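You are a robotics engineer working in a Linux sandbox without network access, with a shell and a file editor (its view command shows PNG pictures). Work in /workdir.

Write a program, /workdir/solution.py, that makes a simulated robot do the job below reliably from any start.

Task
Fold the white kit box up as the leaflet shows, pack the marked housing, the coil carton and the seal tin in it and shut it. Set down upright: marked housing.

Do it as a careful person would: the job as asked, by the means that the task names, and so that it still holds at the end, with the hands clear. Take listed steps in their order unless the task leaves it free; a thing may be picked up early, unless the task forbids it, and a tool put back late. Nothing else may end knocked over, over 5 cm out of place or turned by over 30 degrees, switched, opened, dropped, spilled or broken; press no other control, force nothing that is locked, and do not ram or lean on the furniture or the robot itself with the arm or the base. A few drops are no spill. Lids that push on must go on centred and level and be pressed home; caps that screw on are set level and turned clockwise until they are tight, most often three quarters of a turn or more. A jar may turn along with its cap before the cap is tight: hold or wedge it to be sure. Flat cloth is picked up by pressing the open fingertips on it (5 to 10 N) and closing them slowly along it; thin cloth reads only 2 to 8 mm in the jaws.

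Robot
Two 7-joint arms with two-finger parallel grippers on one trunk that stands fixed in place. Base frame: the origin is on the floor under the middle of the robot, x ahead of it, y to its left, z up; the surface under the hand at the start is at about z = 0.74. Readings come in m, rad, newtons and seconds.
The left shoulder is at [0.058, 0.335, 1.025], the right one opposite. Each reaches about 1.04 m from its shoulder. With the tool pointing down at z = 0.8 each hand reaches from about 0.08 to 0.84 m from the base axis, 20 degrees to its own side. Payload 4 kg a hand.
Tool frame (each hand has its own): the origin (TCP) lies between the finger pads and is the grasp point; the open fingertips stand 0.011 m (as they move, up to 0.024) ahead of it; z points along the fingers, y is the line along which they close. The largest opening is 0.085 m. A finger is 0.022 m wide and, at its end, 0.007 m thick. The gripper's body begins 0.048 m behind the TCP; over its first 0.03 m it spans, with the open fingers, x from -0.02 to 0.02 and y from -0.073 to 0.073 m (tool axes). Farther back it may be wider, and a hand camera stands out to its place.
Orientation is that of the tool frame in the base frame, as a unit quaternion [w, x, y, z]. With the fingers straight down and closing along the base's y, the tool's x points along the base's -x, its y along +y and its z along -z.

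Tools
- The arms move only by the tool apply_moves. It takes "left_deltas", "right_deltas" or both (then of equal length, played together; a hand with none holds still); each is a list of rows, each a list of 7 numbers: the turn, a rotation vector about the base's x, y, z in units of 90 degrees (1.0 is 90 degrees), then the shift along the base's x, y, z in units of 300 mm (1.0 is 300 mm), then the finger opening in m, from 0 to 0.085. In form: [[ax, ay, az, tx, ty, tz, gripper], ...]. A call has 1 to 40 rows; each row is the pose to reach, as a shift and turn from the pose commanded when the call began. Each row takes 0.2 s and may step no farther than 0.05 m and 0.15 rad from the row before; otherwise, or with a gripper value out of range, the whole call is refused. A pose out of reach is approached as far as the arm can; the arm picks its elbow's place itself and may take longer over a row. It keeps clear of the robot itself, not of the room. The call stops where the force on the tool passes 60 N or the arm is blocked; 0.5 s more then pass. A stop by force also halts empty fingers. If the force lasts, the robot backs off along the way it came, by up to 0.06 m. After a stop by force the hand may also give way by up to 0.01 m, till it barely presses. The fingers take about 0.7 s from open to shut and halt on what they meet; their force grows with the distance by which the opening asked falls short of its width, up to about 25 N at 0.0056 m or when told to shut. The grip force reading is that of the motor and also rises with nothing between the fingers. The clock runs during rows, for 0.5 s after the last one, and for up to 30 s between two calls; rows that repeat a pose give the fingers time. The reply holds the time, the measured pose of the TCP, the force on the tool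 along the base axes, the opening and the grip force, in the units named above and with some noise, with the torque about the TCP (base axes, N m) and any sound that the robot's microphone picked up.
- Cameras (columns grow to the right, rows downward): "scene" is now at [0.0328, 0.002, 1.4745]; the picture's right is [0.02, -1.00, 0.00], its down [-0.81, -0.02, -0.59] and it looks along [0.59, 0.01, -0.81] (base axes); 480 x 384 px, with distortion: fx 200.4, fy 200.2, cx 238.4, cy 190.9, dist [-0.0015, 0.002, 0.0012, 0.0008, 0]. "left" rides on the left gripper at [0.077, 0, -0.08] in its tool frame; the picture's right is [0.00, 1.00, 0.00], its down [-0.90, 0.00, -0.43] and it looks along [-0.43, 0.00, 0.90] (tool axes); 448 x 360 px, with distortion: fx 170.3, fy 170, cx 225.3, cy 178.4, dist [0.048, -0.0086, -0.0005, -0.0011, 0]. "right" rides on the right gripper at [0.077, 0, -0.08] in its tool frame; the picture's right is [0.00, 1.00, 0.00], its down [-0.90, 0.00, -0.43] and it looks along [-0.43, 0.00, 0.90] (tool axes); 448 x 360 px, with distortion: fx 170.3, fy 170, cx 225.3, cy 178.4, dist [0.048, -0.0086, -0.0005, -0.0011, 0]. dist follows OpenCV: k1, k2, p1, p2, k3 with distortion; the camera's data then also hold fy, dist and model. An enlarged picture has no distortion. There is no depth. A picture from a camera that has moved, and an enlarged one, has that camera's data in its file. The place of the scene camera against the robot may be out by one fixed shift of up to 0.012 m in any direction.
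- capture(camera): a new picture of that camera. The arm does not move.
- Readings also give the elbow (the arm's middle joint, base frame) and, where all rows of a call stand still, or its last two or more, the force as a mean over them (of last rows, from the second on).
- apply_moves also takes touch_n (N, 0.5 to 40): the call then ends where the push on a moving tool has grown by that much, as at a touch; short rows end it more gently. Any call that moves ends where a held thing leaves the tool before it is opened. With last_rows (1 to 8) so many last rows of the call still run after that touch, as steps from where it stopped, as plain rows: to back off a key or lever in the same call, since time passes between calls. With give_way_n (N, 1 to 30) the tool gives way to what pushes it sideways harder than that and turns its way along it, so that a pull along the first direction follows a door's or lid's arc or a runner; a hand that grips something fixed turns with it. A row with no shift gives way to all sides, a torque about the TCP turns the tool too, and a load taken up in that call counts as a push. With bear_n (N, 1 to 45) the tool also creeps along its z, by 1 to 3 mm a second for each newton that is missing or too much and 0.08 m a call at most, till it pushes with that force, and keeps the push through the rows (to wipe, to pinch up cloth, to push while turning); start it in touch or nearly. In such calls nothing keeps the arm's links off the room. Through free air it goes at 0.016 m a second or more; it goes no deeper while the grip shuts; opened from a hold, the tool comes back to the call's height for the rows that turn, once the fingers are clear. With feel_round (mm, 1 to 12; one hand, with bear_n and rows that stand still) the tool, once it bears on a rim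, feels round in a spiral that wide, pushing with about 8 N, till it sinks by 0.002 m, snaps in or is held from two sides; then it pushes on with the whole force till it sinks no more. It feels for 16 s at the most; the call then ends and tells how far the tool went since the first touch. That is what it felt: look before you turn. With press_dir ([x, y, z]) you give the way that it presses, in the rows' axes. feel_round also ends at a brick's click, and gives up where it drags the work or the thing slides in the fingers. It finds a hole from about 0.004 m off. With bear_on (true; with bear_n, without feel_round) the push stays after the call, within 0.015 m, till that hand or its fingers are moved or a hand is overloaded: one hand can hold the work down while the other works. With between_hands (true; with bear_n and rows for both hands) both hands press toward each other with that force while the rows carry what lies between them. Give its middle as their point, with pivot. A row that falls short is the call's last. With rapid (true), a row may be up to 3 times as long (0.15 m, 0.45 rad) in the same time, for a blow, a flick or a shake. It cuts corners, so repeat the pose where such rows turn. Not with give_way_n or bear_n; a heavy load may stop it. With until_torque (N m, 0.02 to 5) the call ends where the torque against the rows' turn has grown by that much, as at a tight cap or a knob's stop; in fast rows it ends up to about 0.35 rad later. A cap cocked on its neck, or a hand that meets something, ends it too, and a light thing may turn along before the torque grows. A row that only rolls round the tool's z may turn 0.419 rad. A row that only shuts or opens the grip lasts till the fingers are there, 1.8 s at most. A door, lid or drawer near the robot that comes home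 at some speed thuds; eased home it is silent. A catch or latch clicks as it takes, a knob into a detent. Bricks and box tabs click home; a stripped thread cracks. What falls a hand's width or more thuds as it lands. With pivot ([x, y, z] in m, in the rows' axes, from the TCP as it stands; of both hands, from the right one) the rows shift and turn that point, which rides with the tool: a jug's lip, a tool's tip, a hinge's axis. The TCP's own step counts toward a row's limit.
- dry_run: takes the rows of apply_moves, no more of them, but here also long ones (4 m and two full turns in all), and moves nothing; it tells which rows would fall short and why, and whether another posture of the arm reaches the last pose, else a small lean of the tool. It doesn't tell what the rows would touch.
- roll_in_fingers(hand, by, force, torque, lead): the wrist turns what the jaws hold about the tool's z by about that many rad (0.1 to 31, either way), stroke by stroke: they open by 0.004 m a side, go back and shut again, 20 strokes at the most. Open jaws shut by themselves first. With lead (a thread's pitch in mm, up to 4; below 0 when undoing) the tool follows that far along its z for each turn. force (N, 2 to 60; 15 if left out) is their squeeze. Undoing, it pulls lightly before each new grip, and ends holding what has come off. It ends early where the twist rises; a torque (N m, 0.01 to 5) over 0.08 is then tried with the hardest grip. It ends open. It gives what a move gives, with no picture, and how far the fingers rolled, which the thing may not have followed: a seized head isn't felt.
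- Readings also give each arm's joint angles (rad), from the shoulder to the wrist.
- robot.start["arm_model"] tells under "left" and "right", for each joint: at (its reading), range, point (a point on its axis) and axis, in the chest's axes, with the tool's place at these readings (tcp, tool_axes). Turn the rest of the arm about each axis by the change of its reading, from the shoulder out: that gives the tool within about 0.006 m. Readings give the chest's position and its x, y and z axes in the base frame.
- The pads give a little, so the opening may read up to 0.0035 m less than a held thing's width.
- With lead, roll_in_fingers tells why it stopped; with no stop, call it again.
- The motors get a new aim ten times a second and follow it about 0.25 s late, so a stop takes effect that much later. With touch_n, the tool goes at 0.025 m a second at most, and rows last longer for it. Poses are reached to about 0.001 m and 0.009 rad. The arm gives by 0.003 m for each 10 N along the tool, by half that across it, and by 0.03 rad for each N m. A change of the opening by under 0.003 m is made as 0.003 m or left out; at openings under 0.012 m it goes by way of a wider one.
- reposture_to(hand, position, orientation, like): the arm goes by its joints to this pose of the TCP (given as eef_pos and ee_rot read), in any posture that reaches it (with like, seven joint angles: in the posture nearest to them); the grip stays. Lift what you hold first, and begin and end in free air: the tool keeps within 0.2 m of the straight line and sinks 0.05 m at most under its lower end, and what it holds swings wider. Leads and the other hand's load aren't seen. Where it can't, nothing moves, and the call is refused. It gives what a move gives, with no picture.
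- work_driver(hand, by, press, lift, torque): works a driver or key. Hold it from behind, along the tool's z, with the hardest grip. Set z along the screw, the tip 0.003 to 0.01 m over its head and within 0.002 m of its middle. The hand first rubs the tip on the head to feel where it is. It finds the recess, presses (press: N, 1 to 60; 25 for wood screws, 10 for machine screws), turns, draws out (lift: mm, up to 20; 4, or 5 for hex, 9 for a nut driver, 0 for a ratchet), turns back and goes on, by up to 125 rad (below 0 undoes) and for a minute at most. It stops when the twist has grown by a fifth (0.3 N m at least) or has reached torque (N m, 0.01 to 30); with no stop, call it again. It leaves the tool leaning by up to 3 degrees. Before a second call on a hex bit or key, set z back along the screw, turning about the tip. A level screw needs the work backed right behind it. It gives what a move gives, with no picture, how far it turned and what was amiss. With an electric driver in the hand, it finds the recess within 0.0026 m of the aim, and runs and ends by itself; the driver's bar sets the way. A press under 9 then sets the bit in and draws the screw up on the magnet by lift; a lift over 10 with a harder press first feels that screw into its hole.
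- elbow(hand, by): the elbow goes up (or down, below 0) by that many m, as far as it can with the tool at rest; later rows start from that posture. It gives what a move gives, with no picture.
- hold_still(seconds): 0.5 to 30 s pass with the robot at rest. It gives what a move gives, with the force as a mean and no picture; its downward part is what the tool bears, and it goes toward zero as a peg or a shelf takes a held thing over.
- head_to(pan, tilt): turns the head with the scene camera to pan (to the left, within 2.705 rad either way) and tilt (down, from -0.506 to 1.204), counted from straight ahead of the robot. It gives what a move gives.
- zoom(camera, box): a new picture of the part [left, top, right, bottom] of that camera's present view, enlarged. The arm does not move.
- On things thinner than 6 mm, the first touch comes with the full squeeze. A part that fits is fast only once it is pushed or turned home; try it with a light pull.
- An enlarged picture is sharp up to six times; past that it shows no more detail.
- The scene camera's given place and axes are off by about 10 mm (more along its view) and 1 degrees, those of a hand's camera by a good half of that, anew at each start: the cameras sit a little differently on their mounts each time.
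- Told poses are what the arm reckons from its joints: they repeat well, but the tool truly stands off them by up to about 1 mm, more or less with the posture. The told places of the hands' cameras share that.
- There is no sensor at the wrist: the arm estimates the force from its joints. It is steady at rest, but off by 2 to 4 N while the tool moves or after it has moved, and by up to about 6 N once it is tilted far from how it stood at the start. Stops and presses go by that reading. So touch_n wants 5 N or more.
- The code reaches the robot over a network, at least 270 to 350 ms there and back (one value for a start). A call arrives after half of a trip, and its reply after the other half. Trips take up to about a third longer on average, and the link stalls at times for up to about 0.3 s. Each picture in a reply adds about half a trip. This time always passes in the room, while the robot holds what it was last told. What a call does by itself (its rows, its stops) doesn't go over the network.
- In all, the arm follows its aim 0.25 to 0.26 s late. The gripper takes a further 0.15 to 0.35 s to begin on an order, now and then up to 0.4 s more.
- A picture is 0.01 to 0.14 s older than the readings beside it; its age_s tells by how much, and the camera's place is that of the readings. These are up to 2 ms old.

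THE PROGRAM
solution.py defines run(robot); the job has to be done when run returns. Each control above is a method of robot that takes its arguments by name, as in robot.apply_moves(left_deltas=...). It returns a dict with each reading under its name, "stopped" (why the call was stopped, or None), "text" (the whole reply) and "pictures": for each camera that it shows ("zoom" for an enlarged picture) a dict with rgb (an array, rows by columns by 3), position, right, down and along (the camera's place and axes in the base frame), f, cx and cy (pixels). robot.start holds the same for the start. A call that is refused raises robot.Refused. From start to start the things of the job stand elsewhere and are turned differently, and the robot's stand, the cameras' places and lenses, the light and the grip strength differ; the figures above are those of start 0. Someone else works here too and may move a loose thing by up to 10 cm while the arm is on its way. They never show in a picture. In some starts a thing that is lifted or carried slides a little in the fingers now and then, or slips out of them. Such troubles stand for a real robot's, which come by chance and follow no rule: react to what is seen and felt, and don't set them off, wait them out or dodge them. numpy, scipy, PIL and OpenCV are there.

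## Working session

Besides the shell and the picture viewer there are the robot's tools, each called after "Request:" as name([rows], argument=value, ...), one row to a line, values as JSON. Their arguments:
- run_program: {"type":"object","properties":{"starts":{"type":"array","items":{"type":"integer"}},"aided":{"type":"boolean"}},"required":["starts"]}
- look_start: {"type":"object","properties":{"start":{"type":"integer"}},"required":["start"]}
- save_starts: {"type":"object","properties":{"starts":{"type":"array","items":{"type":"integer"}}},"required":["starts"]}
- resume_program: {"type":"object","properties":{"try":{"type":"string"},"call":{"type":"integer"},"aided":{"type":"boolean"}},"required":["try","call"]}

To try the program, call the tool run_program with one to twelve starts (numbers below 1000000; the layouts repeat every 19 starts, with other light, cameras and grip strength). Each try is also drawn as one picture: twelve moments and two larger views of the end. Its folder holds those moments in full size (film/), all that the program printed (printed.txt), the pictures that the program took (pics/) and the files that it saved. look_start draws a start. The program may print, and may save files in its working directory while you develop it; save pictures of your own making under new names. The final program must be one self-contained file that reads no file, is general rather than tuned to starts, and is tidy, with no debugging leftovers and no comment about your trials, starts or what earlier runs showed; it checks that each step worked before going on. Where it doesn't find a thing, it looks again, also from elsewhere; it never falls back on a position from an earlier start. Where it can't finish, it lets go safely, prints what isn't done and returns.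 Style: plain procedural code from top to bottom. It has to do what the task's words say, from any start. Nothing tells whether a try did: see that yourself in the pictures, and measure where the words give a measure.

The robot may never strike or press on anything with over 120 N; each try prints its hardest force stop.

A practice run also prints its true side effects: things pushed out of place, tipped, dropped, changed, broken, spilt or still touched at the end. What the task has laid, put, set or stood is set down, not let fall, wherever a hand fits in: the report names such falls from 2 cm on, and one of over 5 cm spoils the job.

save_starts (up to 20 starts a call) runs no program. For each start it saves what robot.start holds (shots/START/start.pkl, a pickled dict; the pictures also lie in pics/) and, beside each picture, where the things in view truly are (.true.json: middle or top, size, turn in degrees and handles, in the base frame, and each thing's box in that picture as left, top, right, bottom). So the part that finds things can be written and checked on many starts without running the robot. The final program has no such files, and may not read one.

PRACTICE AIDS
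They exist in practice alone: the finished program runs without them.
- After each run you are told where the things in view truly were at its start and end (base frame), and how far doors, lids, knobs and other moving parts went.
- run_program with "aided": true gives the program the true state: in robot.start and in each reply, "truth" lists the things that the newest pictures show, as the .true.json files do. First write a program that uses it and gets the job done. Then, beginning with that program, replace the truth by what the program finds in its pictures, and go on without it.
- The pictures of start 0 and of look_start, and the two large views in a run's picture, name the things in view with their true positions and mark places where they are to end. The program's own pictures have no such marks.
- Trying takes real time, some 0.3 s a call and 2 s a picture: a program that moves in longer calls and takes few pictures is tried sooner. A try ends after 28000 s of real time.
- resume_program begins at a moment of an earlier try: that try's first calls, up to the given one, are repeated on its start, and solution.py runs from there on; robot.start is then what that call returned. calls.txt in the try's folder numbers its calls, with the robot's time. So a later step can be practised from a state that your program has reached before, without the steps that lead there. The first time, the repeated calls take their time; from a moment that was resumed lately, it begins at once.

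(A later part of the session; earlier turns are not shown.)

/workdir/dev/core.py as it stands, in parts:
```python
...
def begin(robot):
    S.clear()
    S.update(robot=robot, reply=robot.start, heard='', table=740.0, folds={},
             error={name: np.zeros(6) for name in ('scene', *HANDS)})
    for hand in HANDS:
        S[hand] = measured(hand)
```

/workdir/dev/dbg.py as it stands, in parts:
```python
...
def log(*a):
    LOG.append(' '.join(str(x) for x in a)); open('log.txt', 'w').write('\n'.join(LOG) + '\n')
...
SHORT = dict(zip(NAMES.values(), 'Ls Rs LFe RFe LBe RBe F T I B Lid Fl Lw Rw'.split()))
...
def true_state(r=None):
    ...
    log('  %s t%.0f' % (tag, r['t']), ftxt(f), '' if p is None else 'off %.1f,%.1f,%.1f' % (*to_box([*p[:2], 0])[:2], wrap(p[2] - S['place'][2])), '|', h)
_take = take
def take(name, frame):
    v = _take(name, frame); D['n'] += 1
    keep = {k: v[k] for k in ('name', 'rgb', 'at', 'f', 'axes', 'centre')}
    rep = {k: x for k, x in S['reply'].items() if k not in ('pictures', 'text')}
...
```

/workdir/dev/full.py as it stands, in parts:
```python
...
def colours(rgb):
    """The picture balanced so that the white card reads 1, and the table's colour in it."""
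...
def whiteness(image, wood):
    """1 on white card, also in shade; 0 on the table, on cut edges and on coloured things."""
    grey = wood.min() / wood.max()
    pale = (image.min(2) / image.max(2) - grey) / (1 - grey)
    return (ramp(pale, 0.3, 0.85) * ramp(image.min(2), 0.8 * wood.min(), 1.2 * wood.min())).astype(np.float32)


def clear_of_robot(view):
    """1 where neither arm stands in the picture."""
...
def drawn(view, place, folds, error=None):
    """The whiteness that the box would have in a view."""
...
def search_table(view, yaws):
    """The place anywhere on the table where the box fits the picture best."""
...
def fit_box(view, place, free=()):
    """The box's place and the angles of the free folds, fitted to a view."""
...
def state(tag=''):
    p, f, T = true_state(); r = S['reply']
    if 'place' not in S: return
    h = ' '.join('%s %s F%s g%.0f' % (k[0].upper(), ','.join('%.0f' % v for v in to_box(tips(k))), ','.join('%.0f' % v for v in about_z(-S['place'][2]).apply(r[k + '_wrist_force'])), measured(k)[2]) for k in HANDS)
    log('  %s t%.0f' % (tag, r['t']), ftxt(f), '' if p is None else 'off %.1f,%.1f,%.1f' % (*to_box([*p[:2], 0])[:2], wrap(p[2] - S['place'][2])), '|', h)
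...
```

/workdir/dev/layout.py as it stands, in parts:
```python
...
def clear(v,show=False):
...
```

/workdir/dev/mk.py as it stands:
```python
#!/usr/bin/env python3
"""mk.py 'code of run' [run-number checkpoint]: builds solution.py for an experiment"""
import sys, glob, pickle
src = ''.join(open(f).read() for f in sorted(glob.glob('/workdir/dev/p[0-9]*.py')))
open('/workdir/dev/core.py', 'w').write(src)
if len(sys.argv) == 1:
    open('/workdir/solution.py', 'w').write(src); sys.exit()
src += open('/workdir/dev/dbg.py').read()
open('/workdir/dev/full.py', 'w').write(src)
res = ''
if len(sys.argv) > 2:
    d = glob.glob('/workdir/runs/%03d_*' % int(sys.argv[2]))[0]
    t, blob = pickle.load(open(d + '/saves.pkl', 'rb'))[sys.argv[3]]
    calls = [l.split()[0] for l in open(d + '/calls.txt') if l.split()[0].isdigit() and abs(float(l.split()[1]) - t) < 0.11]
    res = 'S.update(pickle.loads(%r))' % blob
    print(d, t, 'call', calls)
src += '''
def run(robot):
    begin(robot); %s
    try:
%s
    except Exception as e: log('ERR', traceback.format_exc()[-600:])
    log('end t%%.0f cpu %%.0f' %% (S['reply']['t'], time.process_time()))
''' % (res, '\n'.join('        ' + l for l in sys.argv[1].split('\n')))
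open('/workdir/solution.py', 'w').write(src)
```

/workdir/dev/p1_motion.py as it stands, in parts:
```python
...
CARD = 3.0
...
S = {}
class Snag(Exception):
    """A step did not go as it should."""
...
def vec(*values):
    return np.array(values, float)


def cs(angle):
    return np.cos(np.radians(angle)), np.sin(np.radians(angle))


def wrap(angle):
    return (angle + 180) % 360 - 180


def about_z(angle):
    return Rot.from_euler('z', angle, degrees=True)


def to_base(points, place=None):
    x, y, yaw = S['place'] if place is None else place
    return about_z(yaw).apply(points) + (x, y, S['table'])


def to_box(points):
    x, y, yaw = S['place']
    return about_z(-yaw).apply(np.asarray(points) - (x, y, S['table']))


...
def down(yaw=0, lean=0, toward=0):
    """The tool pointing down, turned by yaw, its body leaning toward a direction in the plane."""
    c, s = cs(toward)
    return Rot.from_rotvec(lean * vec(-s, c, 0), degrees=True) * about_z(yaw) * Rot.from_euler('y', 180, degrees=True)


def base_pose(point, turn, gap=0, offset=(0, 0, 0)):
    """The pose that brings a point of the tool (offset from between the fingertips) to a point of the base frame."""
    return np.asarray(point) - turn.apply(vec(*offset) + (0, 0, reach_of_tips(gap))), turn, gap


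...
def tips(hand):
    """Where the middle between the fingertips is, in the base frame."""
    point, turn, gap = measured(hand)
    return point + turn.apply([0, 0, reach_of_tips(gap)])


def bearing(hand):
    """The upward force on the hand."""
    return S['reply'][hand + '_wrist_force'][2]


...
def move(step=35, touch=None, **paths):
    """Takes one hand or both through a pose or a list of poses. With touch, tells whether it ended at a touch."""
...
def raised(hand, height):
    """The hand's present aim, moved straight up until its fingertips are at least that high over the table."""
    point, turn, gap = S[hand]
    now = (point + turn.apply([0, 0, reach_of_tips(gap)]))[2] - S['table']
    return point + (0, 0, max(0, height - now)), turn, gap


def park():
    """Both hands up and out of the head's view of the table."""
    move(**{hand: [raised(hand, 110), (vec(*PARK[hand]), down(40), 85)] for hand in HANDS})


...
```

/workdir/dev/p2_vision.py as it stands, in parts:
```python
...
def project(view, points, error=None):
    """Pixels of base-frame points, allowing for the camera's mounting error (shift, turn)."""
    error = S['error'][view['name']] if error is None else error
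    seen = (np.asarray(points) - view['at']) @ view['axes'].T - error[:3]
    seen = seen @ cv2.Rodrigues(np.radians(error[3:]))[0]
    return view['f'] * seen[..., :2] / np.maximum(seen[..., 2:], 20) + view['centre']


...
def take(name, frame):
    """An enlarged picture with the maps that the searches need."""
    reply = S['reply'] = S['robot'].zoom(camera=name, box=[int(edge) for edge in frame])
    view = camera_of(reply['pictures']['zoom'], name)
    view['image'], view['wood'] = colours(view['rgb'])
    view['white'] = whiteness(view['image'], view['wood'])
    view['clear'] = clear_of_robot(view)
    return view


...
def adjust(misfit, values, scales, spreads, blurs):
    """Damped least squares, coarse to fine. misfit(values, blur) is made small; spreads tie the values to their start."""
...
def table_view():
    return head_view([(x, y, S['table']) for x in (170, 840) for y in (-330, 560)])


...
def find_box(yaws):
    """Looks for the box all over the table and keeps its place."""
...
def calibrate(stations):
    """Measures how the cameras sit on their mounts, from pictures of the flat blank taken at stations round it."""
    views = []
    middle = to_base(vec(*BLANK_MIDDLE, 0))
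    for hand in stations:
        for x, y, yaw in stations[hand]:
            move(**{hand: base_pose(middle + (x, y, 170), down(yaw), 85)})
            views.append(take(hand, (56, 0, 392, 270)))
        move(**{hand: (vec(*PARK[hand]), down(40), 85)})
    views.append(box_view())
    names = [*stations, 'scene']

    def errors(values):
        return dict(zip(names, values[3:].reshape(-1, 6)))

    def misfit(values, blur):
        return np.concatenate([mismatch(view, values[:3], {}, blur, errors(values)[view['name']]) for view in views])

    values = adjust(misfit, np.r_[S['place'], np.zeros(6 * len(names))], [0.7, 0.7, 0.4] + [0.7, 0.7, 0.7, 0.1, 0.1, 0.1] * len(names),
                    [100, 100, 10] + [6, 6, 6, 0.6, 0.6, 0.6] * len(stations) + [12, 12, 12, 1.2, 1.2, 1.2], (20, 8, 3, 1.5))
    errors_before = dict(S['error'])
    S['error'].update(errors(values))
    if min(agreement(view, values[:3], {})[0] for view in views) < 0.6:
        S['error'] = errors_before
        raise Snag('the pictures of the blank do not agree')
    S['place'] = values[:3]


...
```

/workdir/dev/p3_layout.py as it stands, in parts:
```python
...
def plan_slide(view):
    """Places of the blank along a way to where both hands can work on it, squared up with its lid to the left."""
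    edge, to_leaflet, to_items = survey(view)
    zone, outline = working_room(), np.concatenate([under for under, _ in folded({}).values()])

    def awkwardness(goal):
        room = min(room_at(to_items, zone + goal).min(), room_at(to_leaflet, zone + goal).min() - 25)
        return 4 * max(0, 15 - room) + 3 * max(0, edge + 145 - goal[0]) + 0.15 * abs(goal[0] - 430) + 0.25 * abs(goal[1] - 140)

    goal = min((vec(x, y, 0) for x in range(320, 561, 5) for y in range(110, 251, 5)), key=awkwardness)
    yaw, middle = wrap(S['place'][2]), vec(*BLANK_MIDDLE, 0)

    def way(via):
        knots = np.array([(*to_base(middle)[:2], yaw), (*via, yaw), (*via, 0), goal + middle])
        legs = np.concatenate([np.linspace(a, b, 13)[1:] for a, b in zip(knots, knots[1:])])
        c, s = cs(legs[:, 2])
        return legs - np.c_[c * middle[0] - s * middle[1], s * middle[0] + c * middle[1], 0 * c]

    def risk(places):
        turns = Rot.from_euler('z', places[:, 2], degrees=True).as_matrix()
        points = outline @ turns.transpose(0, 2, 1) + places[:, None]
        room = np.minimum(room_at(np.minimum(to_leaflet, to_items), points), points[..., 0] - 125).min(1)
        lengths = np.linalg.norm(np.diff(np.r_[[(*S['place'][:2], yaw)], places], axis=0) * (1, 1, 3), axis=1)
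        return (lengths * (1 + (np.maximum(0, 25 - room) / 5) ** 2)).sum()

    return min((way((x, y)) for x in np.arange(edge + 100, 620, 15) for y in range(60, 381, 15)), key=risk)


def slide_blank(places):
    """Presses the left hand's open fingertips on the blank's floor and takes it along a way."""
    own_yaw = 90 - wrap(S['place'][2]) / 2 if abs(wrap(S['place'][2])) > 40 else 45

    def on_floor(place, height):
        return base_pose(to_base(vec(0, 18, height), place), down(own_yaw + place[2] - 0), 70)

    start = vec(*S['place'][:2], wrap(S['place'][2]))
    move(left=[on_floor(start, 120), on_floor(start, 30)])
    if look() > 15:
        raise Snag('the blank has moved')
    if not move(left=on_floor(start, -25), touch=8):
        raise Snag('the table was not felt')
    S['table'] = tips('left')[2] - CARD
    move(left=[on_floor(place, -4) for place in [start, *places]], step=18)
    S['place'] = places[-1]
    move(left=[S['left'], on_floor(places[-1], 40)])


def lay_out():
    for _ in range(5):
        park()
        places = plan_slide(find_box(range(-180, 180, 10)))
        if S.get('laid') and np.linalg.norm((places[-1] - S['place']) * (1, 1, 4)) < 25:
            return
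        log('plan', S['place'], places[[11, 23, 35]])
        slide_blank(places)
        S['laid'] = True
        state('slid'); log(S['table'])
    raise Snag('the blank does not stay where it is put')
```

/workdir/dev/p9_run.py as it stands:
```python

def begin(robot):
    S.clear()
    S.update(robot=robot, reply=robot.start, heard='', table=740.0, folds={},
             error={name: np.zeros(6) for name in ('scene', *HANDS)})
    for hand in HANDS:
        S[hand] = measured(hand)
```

```bash
cd /workdir; python3 - <<'E'
s=open('dev/p2_vision.py').read()
s=s.replace("""    reply = S['reply'] = S['robot'].zoom(camera=name, box=[int(edge) for edge in frame])
""","""    reply = S['robot'].zoom(camera=name, box=[int(edge) for edge in frame])
""")
open('dev/p2_vision.py','w').write(s)
s=open('dev/dbg.py').read()
s=s.replace("""_take = take
def take(name, frame):
    v = _take(name, frame); D['n'] += 1
""","""class Spy:
    def __init__(s, robot): s.r = robot; s.start = robot.start; s.Refused = robot.Refused; D['calls'] = 0
    def __getattr__(s, k):
        def call(**kw):
            r = getattr(s.r, k)(**kw); D['calls'] += 1
            if k == 'zoom' and 'truth' in r: S['reply']['truth'] = r['truth']
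            if r.get('stopped') and 'as was asked' not in r['stopped']: log('   STOP', r['stopped'][:70])
            for key in r:
                if 'out of reach' in key or key == 'heard': log('   KEY', key, str(r[key])[:150])
            return r
        return call
_take = take
def take(name, frame):
    v = _take(name, frame); D['n'] += 1
""")
s+='''
_agreement = agreement
def agreement(*a):
    D['q'] = _agreement(*a); return D['q']
_look = look
def look(*a, **k):
    d = _look(*a, **k); p, f, T = true_state()
    free = a[0] if a else k.get('free', ())
    log('  look v%d moved %.1f q%.2f s%.2f' % (D['n'], d, *D['q']), '' if p is None else 'err %.1f,%.1f,%.1f' % (*to_box([*p[:2], 0])[:2], wrap(p[2] - S['place'][2])), *['%s=%.0f(%s)' % (SHORT[n], S['folds'][n], '%.0f' % f[n] if n in f else '?') for n in free])
    return d
'''
open('dev/dbg.py','w').write(s)
s=open('dev/mk.py').read()
s=s.replace("begin(robot); %s","begin(Spy(robot)); %s")
open('dev/mk.py','w').write(s)
E
cat > dev/last.sh <<'E'
#!/bin/bash
# last.sh [sed]: logs of the newest run
cd /workdir; n=$(ls -d runs/* | sort | tail -1 | cut -c6-8)
for d in runs/${n}_*; do echo "== $d"; cat $d/log.txt 2>/dev/null | sed -E "$1"; grep -v '^$' $d/printed.txt | tail -5 | cut -c1-300; done
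E
python3 dev/mk.py "get_ready(); log(vec(*S['reply']['left_joint angles']), vec(*S['reply']['right_joint angles'])); find_box(range(-180,180,10)); state('found')
calibrate({'left': [(-70,0,0)]}); state('cal'); log(S['error'])
lay_out(); state('laid')
calibrate({'left': [(-70, 100, 10), (-70, -60, 10), (50, 20, 165)], 'right': [(-70, -80, 0), (-70, 60, 0), (0, -140, 90), (50, -20, 165)]}); state('cal'); log(S['error']); checkpoint('laid')"
```

```text
(no output)
```

Request:
run_program(starts=[8], aided=true)

```text
start 8: the program ran to its end; ended at 13 s after 9 calls; force stops 0; side effects: none; picture: runs/037_start8/film.png
truly, at the start (base frame, m): white kit box middle [0.376, 0.166, 0.741], turned 175.0 degrees; marked housing middle [0.296, -0.182, 0.756], turned -79.0 degrees; white kit box inside top [0.376, 0.164, 0.743], turned 175.0 degrees; coil carton middle [0.518, -0.124, 0.755], turned -56.0 degrees; seal tin middle [0.439, -0.143, 0.75], turned -28.0 degrees; leaflet middle [0.696, 0.18, 0.873], turned -103.0 degrees; white kit box left side middle [0.479, 0.158, 0.741], turned to 0.0 degrees (shut 90.0, open 0.0); white kit box left front ear middle [0.486, 0.243, 0.741], turned to -0.0 degrees (shut 90.0, open 0.0); white kit box left back ear middle [0.472, 0.075, 0.741], turned to 0.0 degrees (shut 90.0, open 0.0); white kit box front wall middle [0.383, 0.249, 0.741], turned to -0.0 degrees (shut 90.0, open 0.0); white kit box lid flap middle [0.357, -0.068, 0.741], turned to 0.0 degrees (shut 90.0, open 0.0); white kit box wall top middle [0.385, 0.274, 0.741], turned to -0.0 degrees (shut 90.0, open 0.0); white kit box inner wall middle [0.387, 0.298, 0.741], turned to 0.0 degrees (shut 90.0, open 0.0); white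 kit box left lid wing middle [0.455, -0.005, 0.741], turned to 0.0 degrees (shut 90.0, open 0.0); white kit box back wall middle [0.369, 0.083, 0.741], turned to -0.0 degrees (shut 90.0, open 0.0); white kit box lid middle [0.363, 0.005, 0.741], turned to -0.0 degrees (shut 90.0, open 0.0)
truly, at the end (base frame, m): white kit box middle [0.376, 0.166, 0.741], turned 175.0 degrees; marked housing middle [0.296, -0.182, 0.756], turned -79.0 degrees; white kit box inside top [0.376, 0.164, 0.743], turned 175.0 degrees; coil carton middle [0.518, -0.124, 0.755], turned -56.0 degrees; seal tin middle [0.439, -0.143, 0.75], turned -28.0 degrees; red air hose middle [0.41, -0.385, 0.743]; red plug middle [0.291, -0.355, 0.747], turned -90.0 degrees; red plug middle [0.291, -0.415, 0.747], turned -90.0 degrees; yellow plug middle [0.291, -0.475, 0.747], turned -90.0 degrees; white kit box inner wall middle [0.387, 0.298, 0.741], turned to 0.0 degrees (shut 90.0, open 0.0); white kit box wall top middle [0.385, 0.274, 0.741], turned to -0.0 degrees (shut 90.0, open 0.0); white kit box front wall middle [0.383, 0.249, 0.741], turned to -0.0 degrees (shut 90.0, open 0.0); white kit box left front ear middle [0.486, 0.243, 0.741], turned to -0.0 degrees (shut 90.0, open 0.0); white kit box right front ear middle [0.281, 0.26, 0.741], turned to -0.0 degrees (shut 90.0, open 0.0); white kit box left side middle [0.479, 0.158, 0.741], turned to 0.0 degrees (shut 90.0, open 0.0); white kit box right side middle [0.273, 0.175, 0.741], turned to 0.0 degrees (shut 90.0, open 0.0)
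truly, parts that move: white kit box left side turns from 90 (shut) to 0 (open) degrees: 0 at the start, 0 to 0 on the way, 0 at the end; white kit box left front ear turns from 90 (shut) to 0 (open) degrees: -0 at the start, -0 to -0 on the way, -0 at the end; white kit box left back ear turns from 90 (shut) to 0 (open) degrees: 0 at the start, 0 to 0 on the way, 0 at the end; white kit box front wall turns from 90 (shut) to 0 (open) degrees: -0 at the start, -0 to -0 on the way, -0 at the end; white kit box lid flap turns from 90 (shut) to 0 (open) degrees: 0 at the start, 0 to 0 on the way, 0 at the end; white kit box wall top turns from 90 (shut) to 0 (open) degrees: -0 at the start, -0 to -0 on the way, -0 at the end; white kit box inner wall turns from 90 (shut) to 0 (open) degrees: 0 at the start, 0 to 0 on the way, 0 at the end; white kit box left lid wing turns from 90 (shut) to 0 (open) degrees: 0 at the start, 0 to 0 on the way, 0 at the end
```

```bash
cd /workdir; dev/last.sh
```

```text
== runs/037_start8
[-0.8  0.2 -0.5  1.8  0.1  1.1  2.7] [-1.1  0.8 -1.8  1.8  0.8  1.5  3.1]
ERR Traceback (most recent call last):
  File "solution.py", line 656, in run
    get_ready(); log(vec(*S['reply']['left_joint angles']), vec(*S['reply']['right_joint angles'])); find_box(range(-180,180,10)); state('found')
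                                                                                                     ~~~~~~~~^^^^^^^^^^^^^^^^^^^^
  File "solution.py", line 424, in find_box
    raise Snag('the box is not to be seen')
<run_path>.Snag: the box is not to be seen

end t13 cpu 2
```

```bash
cd /workdir; cat > dev/vw.py <<'E'
import sys,time,glob; sys.path.insert(0,'/workdir/dev')
from full import *
def load(f):
    d=pickle.load(open(f,'rb')); S.clear(); S.update(d['S']); S['reply']=d['reply']; v=d['view']
    v['image'],v['wood']=colours(v['rgb']); v['white']=whiteness(v['image'],v['wood']); v['clear']=clear_of_robot(v)
    return v
def show(v,place=None,folds=None):
    a=(255*np.clip(v['image'][...,::-1]*0.85,0,1)).astype('uint8')
    b=np.dstack([v['white'],v['white'],drawn(v,place,folds or {}) if place is not None else v['white']]); b=(255*b*(0.4+0.6*v['clear'][...,None])).astype('uint8')
    e=cv2.Canny((v['clear']*255).astype('uint8'),50,100)>0; a[e]=(0,255,0)
    return cv2.resize(np.hstack([a,b]),(960,384))
def sheet(I,c=2):
    while len(I)%c: I.append(I[0]*0)
    cv2.imwrite('/workdir/pics/a.png',np.vstack([np.hstack(I[i:i+c]) for i in range(0,len(I),c)]))
def files(run,start='*'): return sorted(glob.glob('/workdir/runs/%03d_start%s/v*.pkl'%(run,start)))
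E
python3 - <<'E'
import sys; sys.path.insert(0,'/workdir/dev')
from vw import *
v=load(files(37)[0]); p0=search_table(v,range(-180,180,10)); p,_=fit_box(v,p0); print(p0,p,agreement(v,p,{}),v['wood']*100)
sheet([show(v,p)],1)
E
```

```text
[368. 168. 170.] [359.2 162.5 174.8] (np.float32(0.3735472), np.float32(1.0)) [51.9 42.9 33.2]
```

View /workdir/pics/a.png

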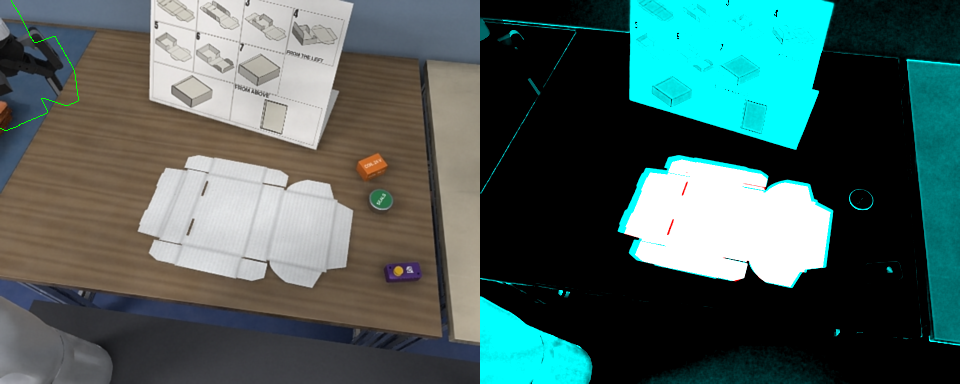

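```bash
cd /workdir; python3 - <<'E'
s=open('dev/p2_vision.py').read()
s=s.replace("""allowing for the camera's mounting error (shift, turn).""","""allowing for the camera's error: a shift, a turn and a change of focal length in per cent.""")
s=s.replace("np.radians(error[3:]))[0]\n    return view['f'] * seen","np.radians(error[3:6]))[0]\n    return view['f'] * (1 + error[6] / 100) * seen")
s=s.replace("reshape(-1, 6)","reshape(-1, 7)")
s=s.replace("""    values = adjust(misfit, np.r_[S['place'], np.zeros(6 * len(names))], [0.7, 0.7, 0.4] + [0.7, 0.7, 0.7, 0.1, 0.1, 0.1] * len(names),
                    [100, 100, 10] + [6, 6, 6, 0.6, 0.6, 0.6] * len(stations) + [12, 12, 12, 1.2, 1.2, 1.2], (20, 8, 3, 1.5))
""","""    values = adjust(misfit, np.r_[S['place'], np.zeros(7 * len(names))],
                    [0.7, 0.7, 0.4] + [0.7, 0.7, 1.5, 0.1, 0.1, 0.2, 0.4] * len(names),
                    [100, 100, 10] + [6, 6, 8, 0.6, 0.6, 0.6, 1] * len(stations) + [12, 12, 25, 1.2, 1.2, 1.2, 2], (20, 8, 3, 1.5))
""")
s=s.replace("for x, y, yaw in stations[hand]:","for x, y, z, yaw in stations[hand]:").replace("middle + (x, y, 170)","middle + (x, y, z)")
open('dev/p2_vision.py','w').write(s)
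s=open('dev/p9_run.py').read()
s=s.replace("np.zeros(6)","np.zeros(7)")
open('dev/p9_run.py','w').write(s)
E
python3 dev/mk.py "get_ready(); S['place']=search_table(table_view(),range(-180,180,10)); state('found')
calibrate({'left': [(-70,0,170,10)]}); state('cal'); log(S['error'])
lay_out(); state('laid')
calibrate({'left': [(-70, 100, 170, 10), (-50, -60, 90, 10), (50, 20, 170, 165)], 'right': [(-70, -80, 170, 0), (-50, 60, 90, 0), (0, -140, 120, 90), (50, -20, 170, 165)]}); state('cal'); log(S['error']); checkpoint('laid')"
```

```text
(no output)
```

Request:
run_program(starts=[8], aided=true)

```text
start 8: the program ran to its end; ended at 150 s after 53 calls; force stops 0; side effects: none; picture: runs/038_start8/film.png
truly, at the start (base frame, m): white kit box middle [0.376, 0.166, 0.741], turned 175.0 degrees; marked housing middle [0.296, -0.182, 0.756], turned -79.0 degrees; white kit box inside top [0.376, 0.164, 0.743], turned 175.0 degrees; coil carton middle [0.518, -0.124, 0.755], turned -56.0 degrees; seal tin middle [0.439, -0.143, 0.75], turned -28.0 degrees; leaflet middle [0.696, 0.18, 0.873], turned -103.0 degrees; white kit box left side middle [0.479, 0.158, 0.741], turned to 0.0 degrees (shut 90.0, open 0.0); white kit box left front ear middle [0.486, 0.243, 0.741], turned to -0.0 degrees (shut 90.0, open 0.0); white kit box left back ear middle [0.472, 0.075, 0.741], turned to 0.0 degrees (shut 90.0, open 0.0); white kit box front wall middle [0.383, 0.249, 0.741], turned to -0.0 degrees (shut 90.0, open 0.0); white kit box lid flap middle [0.357, -0.068, 0.741], turned to 0.0 degrees (shut 90.0, open 0.0); white kit box wall top middle [0.385, 0.274, 0.741], turned to -0.0 degrees (shut 90.0, open 0.0); white kit box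 inner wall middle [0.387, 0.298, 0.741], turned to 0.0 degrees (shut 90.0, open 0.0); white kit box left lid wing middle [0.455, -0.005, 0.741], turned to 0.0 degrees (shut 90.0, open 0.0); white kit box back wall middle [0.369, 0.083, 0.741], turned to -0.0 degrees (shut 90.0, open 0.0); white kit box lid middle [0.363, 0.005, 0.741], turned to -0.0 degrees (shut 90.0, open 0.0)
truly, at the end (base frame, m): white kit box middle [0.379, 0.245, 0.741], turned 153.0 degrees; marked housing middle [0.296, -0.182, 0.756], turned -79.0 degrees; white kit box inside top [0.378, 0.243, 0.743], turned 153.0 degrees; coil carton middle [0.518, -0.124, 0.755], turned -56.0 degrees; seal tin middle [0.439, -0.143, 0.75], turned -28.0 degrees; white kit box back wall middle [0.342, 0.17, 0.742], turned to 0.0 degrees (shut 90.0, open 0.0); white kit box left back ear middle [0.434, 0.124, 0.742], turned to 0.7 degrees (shut 90.0, open 0.0); white kit box lid middle [0.306, 0.101, 0.742], turned to -0.0 degrees (shut 90.0, open 0.0); white kit box left lid wing middle [0.388, 0.056, 0.742], turned to 0.1 degrees (shut 90.0, open 0.0); white kit box left side middle [0.471, 0.198, 0.742], turned to 0.8 degrees (shut 90.0, open 0.0); white kit box right back ear middle [0.25, 0.217, 0.742], turned to 1.0 degrees (shut 90.0, open 0.0); white kit box right lid wing middle [0.222, 0.14, 0.742], turned to 0.3 degrees (shut 90.0, open 0.0); white kit box right side middle [0.287, 0.291, 0.742], turned to 0.9 degrees (shut 90.0, open 0.0); white kit box lid flap middle [0.273, 0.035, 0.741], turned to 0.0 degrees (shut 90.0, open 0.0); white kit box front wall middle [0.417, 0.319, 0.742], turned to 0.1 degrees (shut 90.0, open 0.0); white kit box left front ear middle [0.51, 0.274, 0.742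], turned to 0.0 degrees (shut 90.0, open 0.0)
truly, parts that move: white kit box left side turns from 90 (shut) to 0 (open) degrees: 0 at the start, 0 to 0.9 on the way, 0.8 at the end; white kit box left front ear turns from 90 (shut) to 0 (open) degrees: -0 at the start, -0 to -0 on the way, 0 at the end; white kit box left back ear turns from 90 (shut) to 0 (open) degrees: 0 at the start, 0 to 0.7 on the way, 0.7 at the end; white kit box front wall turns from 90 (shut) to 0 (open) degrees: -0 at the start, -0 to 0.2 on the way, 0.1 at the end; white kit box lid flap turns from 90 (shut) to 0 (open) degrees: 0 at the start, 0 to 0 on the way, 0 at the end; white kit box wall top turns from 90 (shut) to 0 (open) degrees: -0 at the start, -0 to -0 on the way, -0 at the end; white kit box inner wall turns from 90 (shut) to 0 (open) degrees: 0 at the start, 0 to 0 on the way, -0 at the end; white kit box left lid wing turns from 90 (shut) to 0 (open) degrees: 0 at the start, 0 to 0.1 on the way, 0.1 at the end
```

```bash
cd /workdir; dev/last.sh
```

```text
== runs/038_start8
  found t4  off -8.1,0.2,5.2 | L 18,-283,250 F-1,1,-2 g85 R -126,534,250 F3,1,-0 g85
  cal t13  off 1.5,-10.1,-0.1 | L 1,-295,250 F-1,1,3 g85 R -67,532,250 F1,2,0 g85
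{'scene': array([ 1.2, -1.2, 46.2,  0.5,  0.4, -0.8, -0.4]), 'left': array([ -4.8,  -0.9, -12.2,  -0.1,  -0.6,   0.2,   1.2]), 'right': array([0., 0., 0., 0., 0., 0., 0.])}
plan [377.  157.  175.2] [[368.2 259.8 175.2]
 [364.  160.    0. ]
 [370.  140.    0. ]]
  look v5 moved 0.8 q0.96 s0.84 err 1.4,-9.9,-0.1
   STOP stopped in row 3 (left hand): the held thing left the tool; the comman
  slid t41  off 0.0,83.0,172.9 | L 0,18,39 F1,-1,1 g69 R 30,-520,249 F-2,-0,-2 g85
740.9643899346487
plan [370.9 213.  172.7] [[370.4 244.6 172.7]
 [364.  145.    0. ]
 [370.  140.    0. ]]
  look v7 moved 0.6 q0.96 s0.84 err 1.7,-10.3,0.2
   STOP stopped in row 3 (left hand): the held thing left the tool; the comman
  slid t68  off 1.8,96.4,169.1 | L 0,18,40 F0,-1,0 g69 R 30,-520,249 F-1,1,0 g85
741.1549243437404
plan [372.4 226.  168.8] [[373.7 244.1 168.8]
 [364.  145.    0. ]
 [370.  140.    0. ]]
  look v9 moved 0.7 q0.95 s0.83 err 2.2,-10.4,0.2
   STOP stopped in row 3 (left hand): the held thing left the tool; the comman
  slid t96  off 3.8,96.8,164.0 | L -0,18,40 F1,-1,-0 g70 R 30,-520,249 F-4,-1,-0 g85
741.1442094820701
plan [374.5 226.9 163.8] [[378.  258.  163.8]
 [364.  160.    0. ]
 [370.  140.    0. ]]
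  look v11 moved 0.6 q0.96 s0.84 err 3.3,-9.9,0.2
   STOP stopped in row 3 (left hand): the held thing left the tool; the comman
  slid t123 Ls=1 RBe=1 off 6.0,105.0,159.1 | L 0,18,40 F1,-2,-1 g69 R 30,-520,249 F-2,0,-0 g85
741.3642406375203
plan [376.7 234.9 159.3] [[381.7 256.8 159.3]
 [364.  160.    0. ]
 [370.  140.    0. ]]
  look v13 moved 0.5 q0.95 s0.84 err 4.1,-9.6,-0.2
   STOP stopped in row 3 (left hand): the held thing left the tool; the comman
  slid t150 Ls=1 Rs=1 LBe=1 RBe=1 off 9.2,104.6,153.1 | L -0,18,40 F0,-1,1 g69 R 30,-520,249 F-2,-0,-1 g85
741.0548030644027
ERR Traceback (most recent call last):
  File "solution.py", line 659, in run
    lay_out(); state('laid')
    ~~~~~~~^^
  File "solution.py", line 583, in lay_out
    raise Snag('the blank does not stay where it is put')
<run_path>.Snag: the blank does not stay where it is put

end t150 cpu 8
```

```bash
cd /workdir; head -14 runs/038_start8/calls.txt; cat > dev/p8_exp.py <<'E'

def truth_place():
    for _ in range(2):
        p = true_state()[0]
        if p is not None: S['place'] = p
def trial(tag, at, yaw, gap, depth, d, lean=0, to=0):
    truth_place(); start = S['place'].copy()
    def on(place, z): return base_pose(to_base(vec(*at, z), place), about_z(place[2]) * down(yaw, lean, to), gap)
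    move(left=[raised('left', 25), on(start, 25), on(start, 3 - depth), on(start, 3 - depth)], step=30); f = bearing('left')
    move(left=[on(start + vec(*d) * k, 3 - depth) for k in np.linspace(0.1, 1, 6)]); f2 = vec(*S['reply']['left_wrist_force']); z = tips('left')[2]
    truth_place(); log(tag, 'f %.1f' % f, f2, 'z %.1f' % z, 'asked', d, 'got', S['place'] - start)
E
python3 dev/mk.py "S['head']=None; truth_place(); state()
move(left=pose((0,0,120),down(-90),70))
trial('floor open 7', (0,0), -90, 70, 7, (0,40,0))
trial('floor open 3', (0,0), -90, 70, 3, (0,-40,0))
trial('floor shut 7', (0,0), -90, 0, 7, (0,40,0))
trial('floor shut 3', (0,0), -90, 0, 3, (0,-40,0))
trial('floor shut lean', (0,0), -90, 0, 3, (0,40,0), 15, 0)
trial('side rot', (112,0), -180, 85, 5, (0,0,20))
trial('wing rot', (85,160), -180, 80, 5, (0,0,20))"
```

```text
1 3.7 s apply_moves
2 5.0 s head_to
3 5.4 s capture
4 5.8 s zoom
5 9.5 s apply_moves
6 9.8 s zoom
7 13.3 s apply_moves
8 13.7 s zoom
9 17.4 s apply_moves
10 17.7 s zoom
11 23.9 s apply_moves
12 24.2 s zoom
13 26.8 s apply_moves
14 34.9 s apply_moves
```

Request:
resume_program(try="038_start8", call=4, aided=true)

```text
start 8: the program ran to its end; ended at 43 s after 18 calls; force stops 0; side effects: kit box lid is still touched; kit box right dust is still touched; picture: runs/039_start8/film.png
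truly, at the start (base frame, m): white kit box middle [0.376, 0.166, 0.741], turned 175.0 degrees; marked housing middle [0.296, -0.182, 0.756], turned -79.0 degrees; white kit box inside top [0.376, 0.164, 0.743], turned 175.0 degrees; coil carton middle [0.518, -0.124, 0.755], turned -56.0 degrees; seal tin middle [0.439, -0.143, 0.75], turned -28.0 degrees; leaflet middle [0.696, 0.18, 0.873], turned -103.0 degrees; white kit box left side middle [0.479, 0.158, 0.741], turned to 0.0 degrees (shut 90.0, open 0.0); white kit box left front ear middle [0.486, 0.243, 0.741], turned to -0.0 degrees (shut 90.0, open 0.0); white kit box left back ear middle [0.472, 0.075, 0.741], turned to 0.0 degrees (shut 90.0, open 0.0); white kit box front wall middle [0.383, 0.249, 0.741], turned to -0.0 degrees (shut 90.0, open 0.0); white kit box lid flap middle [0.357, -0.068, 0.741], turned to 0.0 degrees (shut 90.0, open 0.0); white kit box wall top middle [0.385, 0.274, 0.741], turned to -0.0 degrees (shut 90.0, open 0.0); white kit box inner wall middle [0.387, 0.298, 0.741], turned to 0.0 degrees (shut 90.0, open 0.0); white kit box left lid wing middle [0.455, -0.005, 0.741], turned to 0.0 degrees (shut 90.0, open 0.0); white kit box back wall middle [0.369, 0.083, 0.741], turned to -0.0 degrees (shut 90.0, open 0.0); white kit box lid middle [0.363, 0.005, 0.741], turned to -0.0 degrees (shut 90.0, open 0.0)
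truly, at the end (base frame, m): white kit box middle [0.383, 0.2, 0.742], turned -154.0 degrees; marked housing middle [0.296, -0.182, 0.756], turned -79.0 degrees; white kit box inside top [0.384, 0.198, 0.743], turned -154.0 degrees; coil carton middle [0.518, -0.124, 0.755], turned -56.0 degrees; seal tin middle [0.439, -0.143, 0.75], turned -28.0 degrees; white kit box right lid wing middle [0.372, 0.012, 0.741], turned to 0.1 degrees (shut 90.0, open 0.0); white kit box lid middle [0.454, 0.055, 0.741], turned to 0.0 degrees (shut 90.0, open 0.0); white kit box right back ear middle [0.327, 0.08, 0.742], turned to 1.2 degrees (shut 90.0, open 0.0); white kit box lid flap middle [0.486, -0.011, 0.742], turned to 0.5 degrees (shut 90.0, open 0.0); white kit box back wall middle [0.42, 0.125, 0.741], turned to -0.0 degrees (shut 90.0, open 0.0); white kit box left lid wing middle [0.539, 0.093, 0.742], turned to 0.1 degrees (shut 90.0, open 0.0); white kit box right side middle [0.29, 0.154, 0.742], turned to 0.1 degrees (shut 90.0, open 0.0); white kit box left back ear middle [0.512, 0.171, 0.742], turned to 0.7 degrees (shut 90.0, open 0.0); white kit box left side middle [0.476, 0.245, 0.742], turned to 0.4 degrees (shut 90.0, open 0.0); red air hose middle [0.41, -0.385, 0.743]; white kit box right front ear middle [0.253, 0.231, 0.742], turned to 1.0 degrees (shut 90.0, open 0.0)
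truly, parts that move: white kit box left side turns from 90 (shut) to 0 (open) degrees: 0 at the start, 0 to 0.4 on the way, 0.4 at the end; white kit box left front ear turns from 90 (shut) to 0 (open) degrees: -0 at the start, -0 to 0.3 on the way, 0.3 at the end; white kit box left back ear turns from 90 (shut) to 0 (open) degrees: 0 at the start, 0 to 0.7 on the way, 0.7 at the end; white kit box front wall turns from 90 (shut) to 0 (open) degrees: -0 at the start, -0 to 0.5 on the way, 0.5 at the end; white kit box lid flap turns from 90 (shut) to 0 (open) degrees: 0 at the start, 0 to 0.5 on the way, 0.5 at the end; white kit box wall top turns from 90 (shut) to 0 (open) degrees: -0 at the start, -0 to -0 on the way, -0 at the end; white kit box inner wall turns from 90 (shut) to 0 (open) degrees: 0 at the start, 0 to 0 on the way, -0 at the end; white kit box left lid wing turns from 90 (shut) to 0 (open) degrees: 0 at the start, 0 to 0.1 on the way, 0.1 at the end
```

```bash
cd /workdir; dev/last.sh
```

```text
== runs/039_start8
   t6  off 0.0,0.0,0.0 | L 0,-284,250 F-1,1,-2 g85 R -69,542,250 F3,1,0 g85
floor open 7 f 20.1 [-0.5 -6.  13.5] z 741.6 asked (0, 40, 0) got [ 2.8 28.2  0. ]
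   STOP stopped in row 3 (left hand): the held thing left the tool; the comman
floor open 3 f 11.6 [0.4 1.9 9.1] z 743.3 asked (0, -40, 0) got [ -0.2 -30.   -0.1]
floor shut 7 f 21.1 [ 1.3 -9.  18.7] z 743.8 asked (0, 40, 0) got [ 4.  26.4  0.8]
   STOP stopped in row 3 (left hand): the held thing left the tool; the comman
floor shut 3 f 13.3 [ 1.3  2.6 10. ] z 743.6 asked (0, -40, 0) got [ -0.6 -25.6  -0.7]
floor shut lean f 10.4 [-0.3 -5.8  8.7] z 743.9 asked (0, 40, 0) got [ 2.8 25.6 -0.1]
side rot f 24.8 [-0.8  6.8 24.1] z 742.4 asked (0, 0, 20) got [  -3.6    5.6 -343.3]
   STOP stopped in row 3 (left hand): the held thing left the tool; the comman
wing rot f 14.1 [-6.1 -0.3 11.9] z 743.4 asked (0, 0, 20) got [ 1.8  3.  14.1]
end t43 cpu 1
```

```bash
cd /workdir; rm dev/p8_exp.py; python3 - <<'E'
s=open('dev/p3_layout.py').read()
s=s[:s.index('def slide_blank')]
s+='''def slide_blank(places):
    """Takes the blank along a way by the left hand's open fingertips, pressed on its nearer side panel.

    There they stand close to the corners that the panel rests on, so that the blank also turns with them.
    """
    start = vec(*S['place'][:2], wrap(S['place'][2]))
    places = places[np.abs(places[:, 2] - start[2]) <= 60]
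    midway = (start[2] + places[-1, 2]) / 2
    side, hand_yaw = -np.sign(cs(midway)[0]), 180 * (midway < -5)

    def on_side(place, height):
        return base_pose(to_base(vec(108 * side, 0, height), place), down(place[2] + hand_yaw), 85)

    move(left=[on_side(start, 120), on_side(start, 20)])
    if not move(left=on_side(start, -20), touch=8):
        raise Snag('the table was not felt')
    S['table'] = tips('left')[2] - CARD - 1
    move(left=[on_side(place, -2) for place in [start, *places, places[-1]]] + [on_side(places[-1], 15)], step=18)


def lay_out():
    """Squares the flat blank up in front of the robot and calibrates the cameras on it."""
    park()
    S['place'] = search_table(table_view(), range(-180, 180, 10))
    calibrate({'left': [(-70, 0, 170, 20), (20, 0, 170, 140)]})
    for stroke in range(9):
        places = plan_slide(find_box(range(-180, 180, 10)))
        state('at'); log('plan', S['place'], places[[11, 35]].ravel(), S['table'])
        if stroke and np.linalg.norm(places[-1, :2] - S['place'][:2]) < 12 and abs(wrap(S['place'][2])) < 4:
            break
        slide_blank(places)
        park()
    else:
        raise Snag('the blank does not go where it is pushed')
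    S['place'][2] = wrap(S['place'][2])
    calibrate({'left': [(-70, 100, 170, 10), (-50, -60, 90, 10), (50, 20, 170, 165)],
               'right': [(50, -80, 170, 165), (0, -140, 120, 90), (-50, 30, 90, 0), (-70, -80, 170, 0)]})

'''
s=s.replace("np.arange(edge + 100, 620, 15)","np.arange(edge + 130, 620, 15)")
open('dev/p3_layout.py','w').write(s)
E
python3 dev/mk.py "get_ready(); lay_out(); state('cal'); log(S['error']); checkpoint('laid')"
```

```text
(no output)
```

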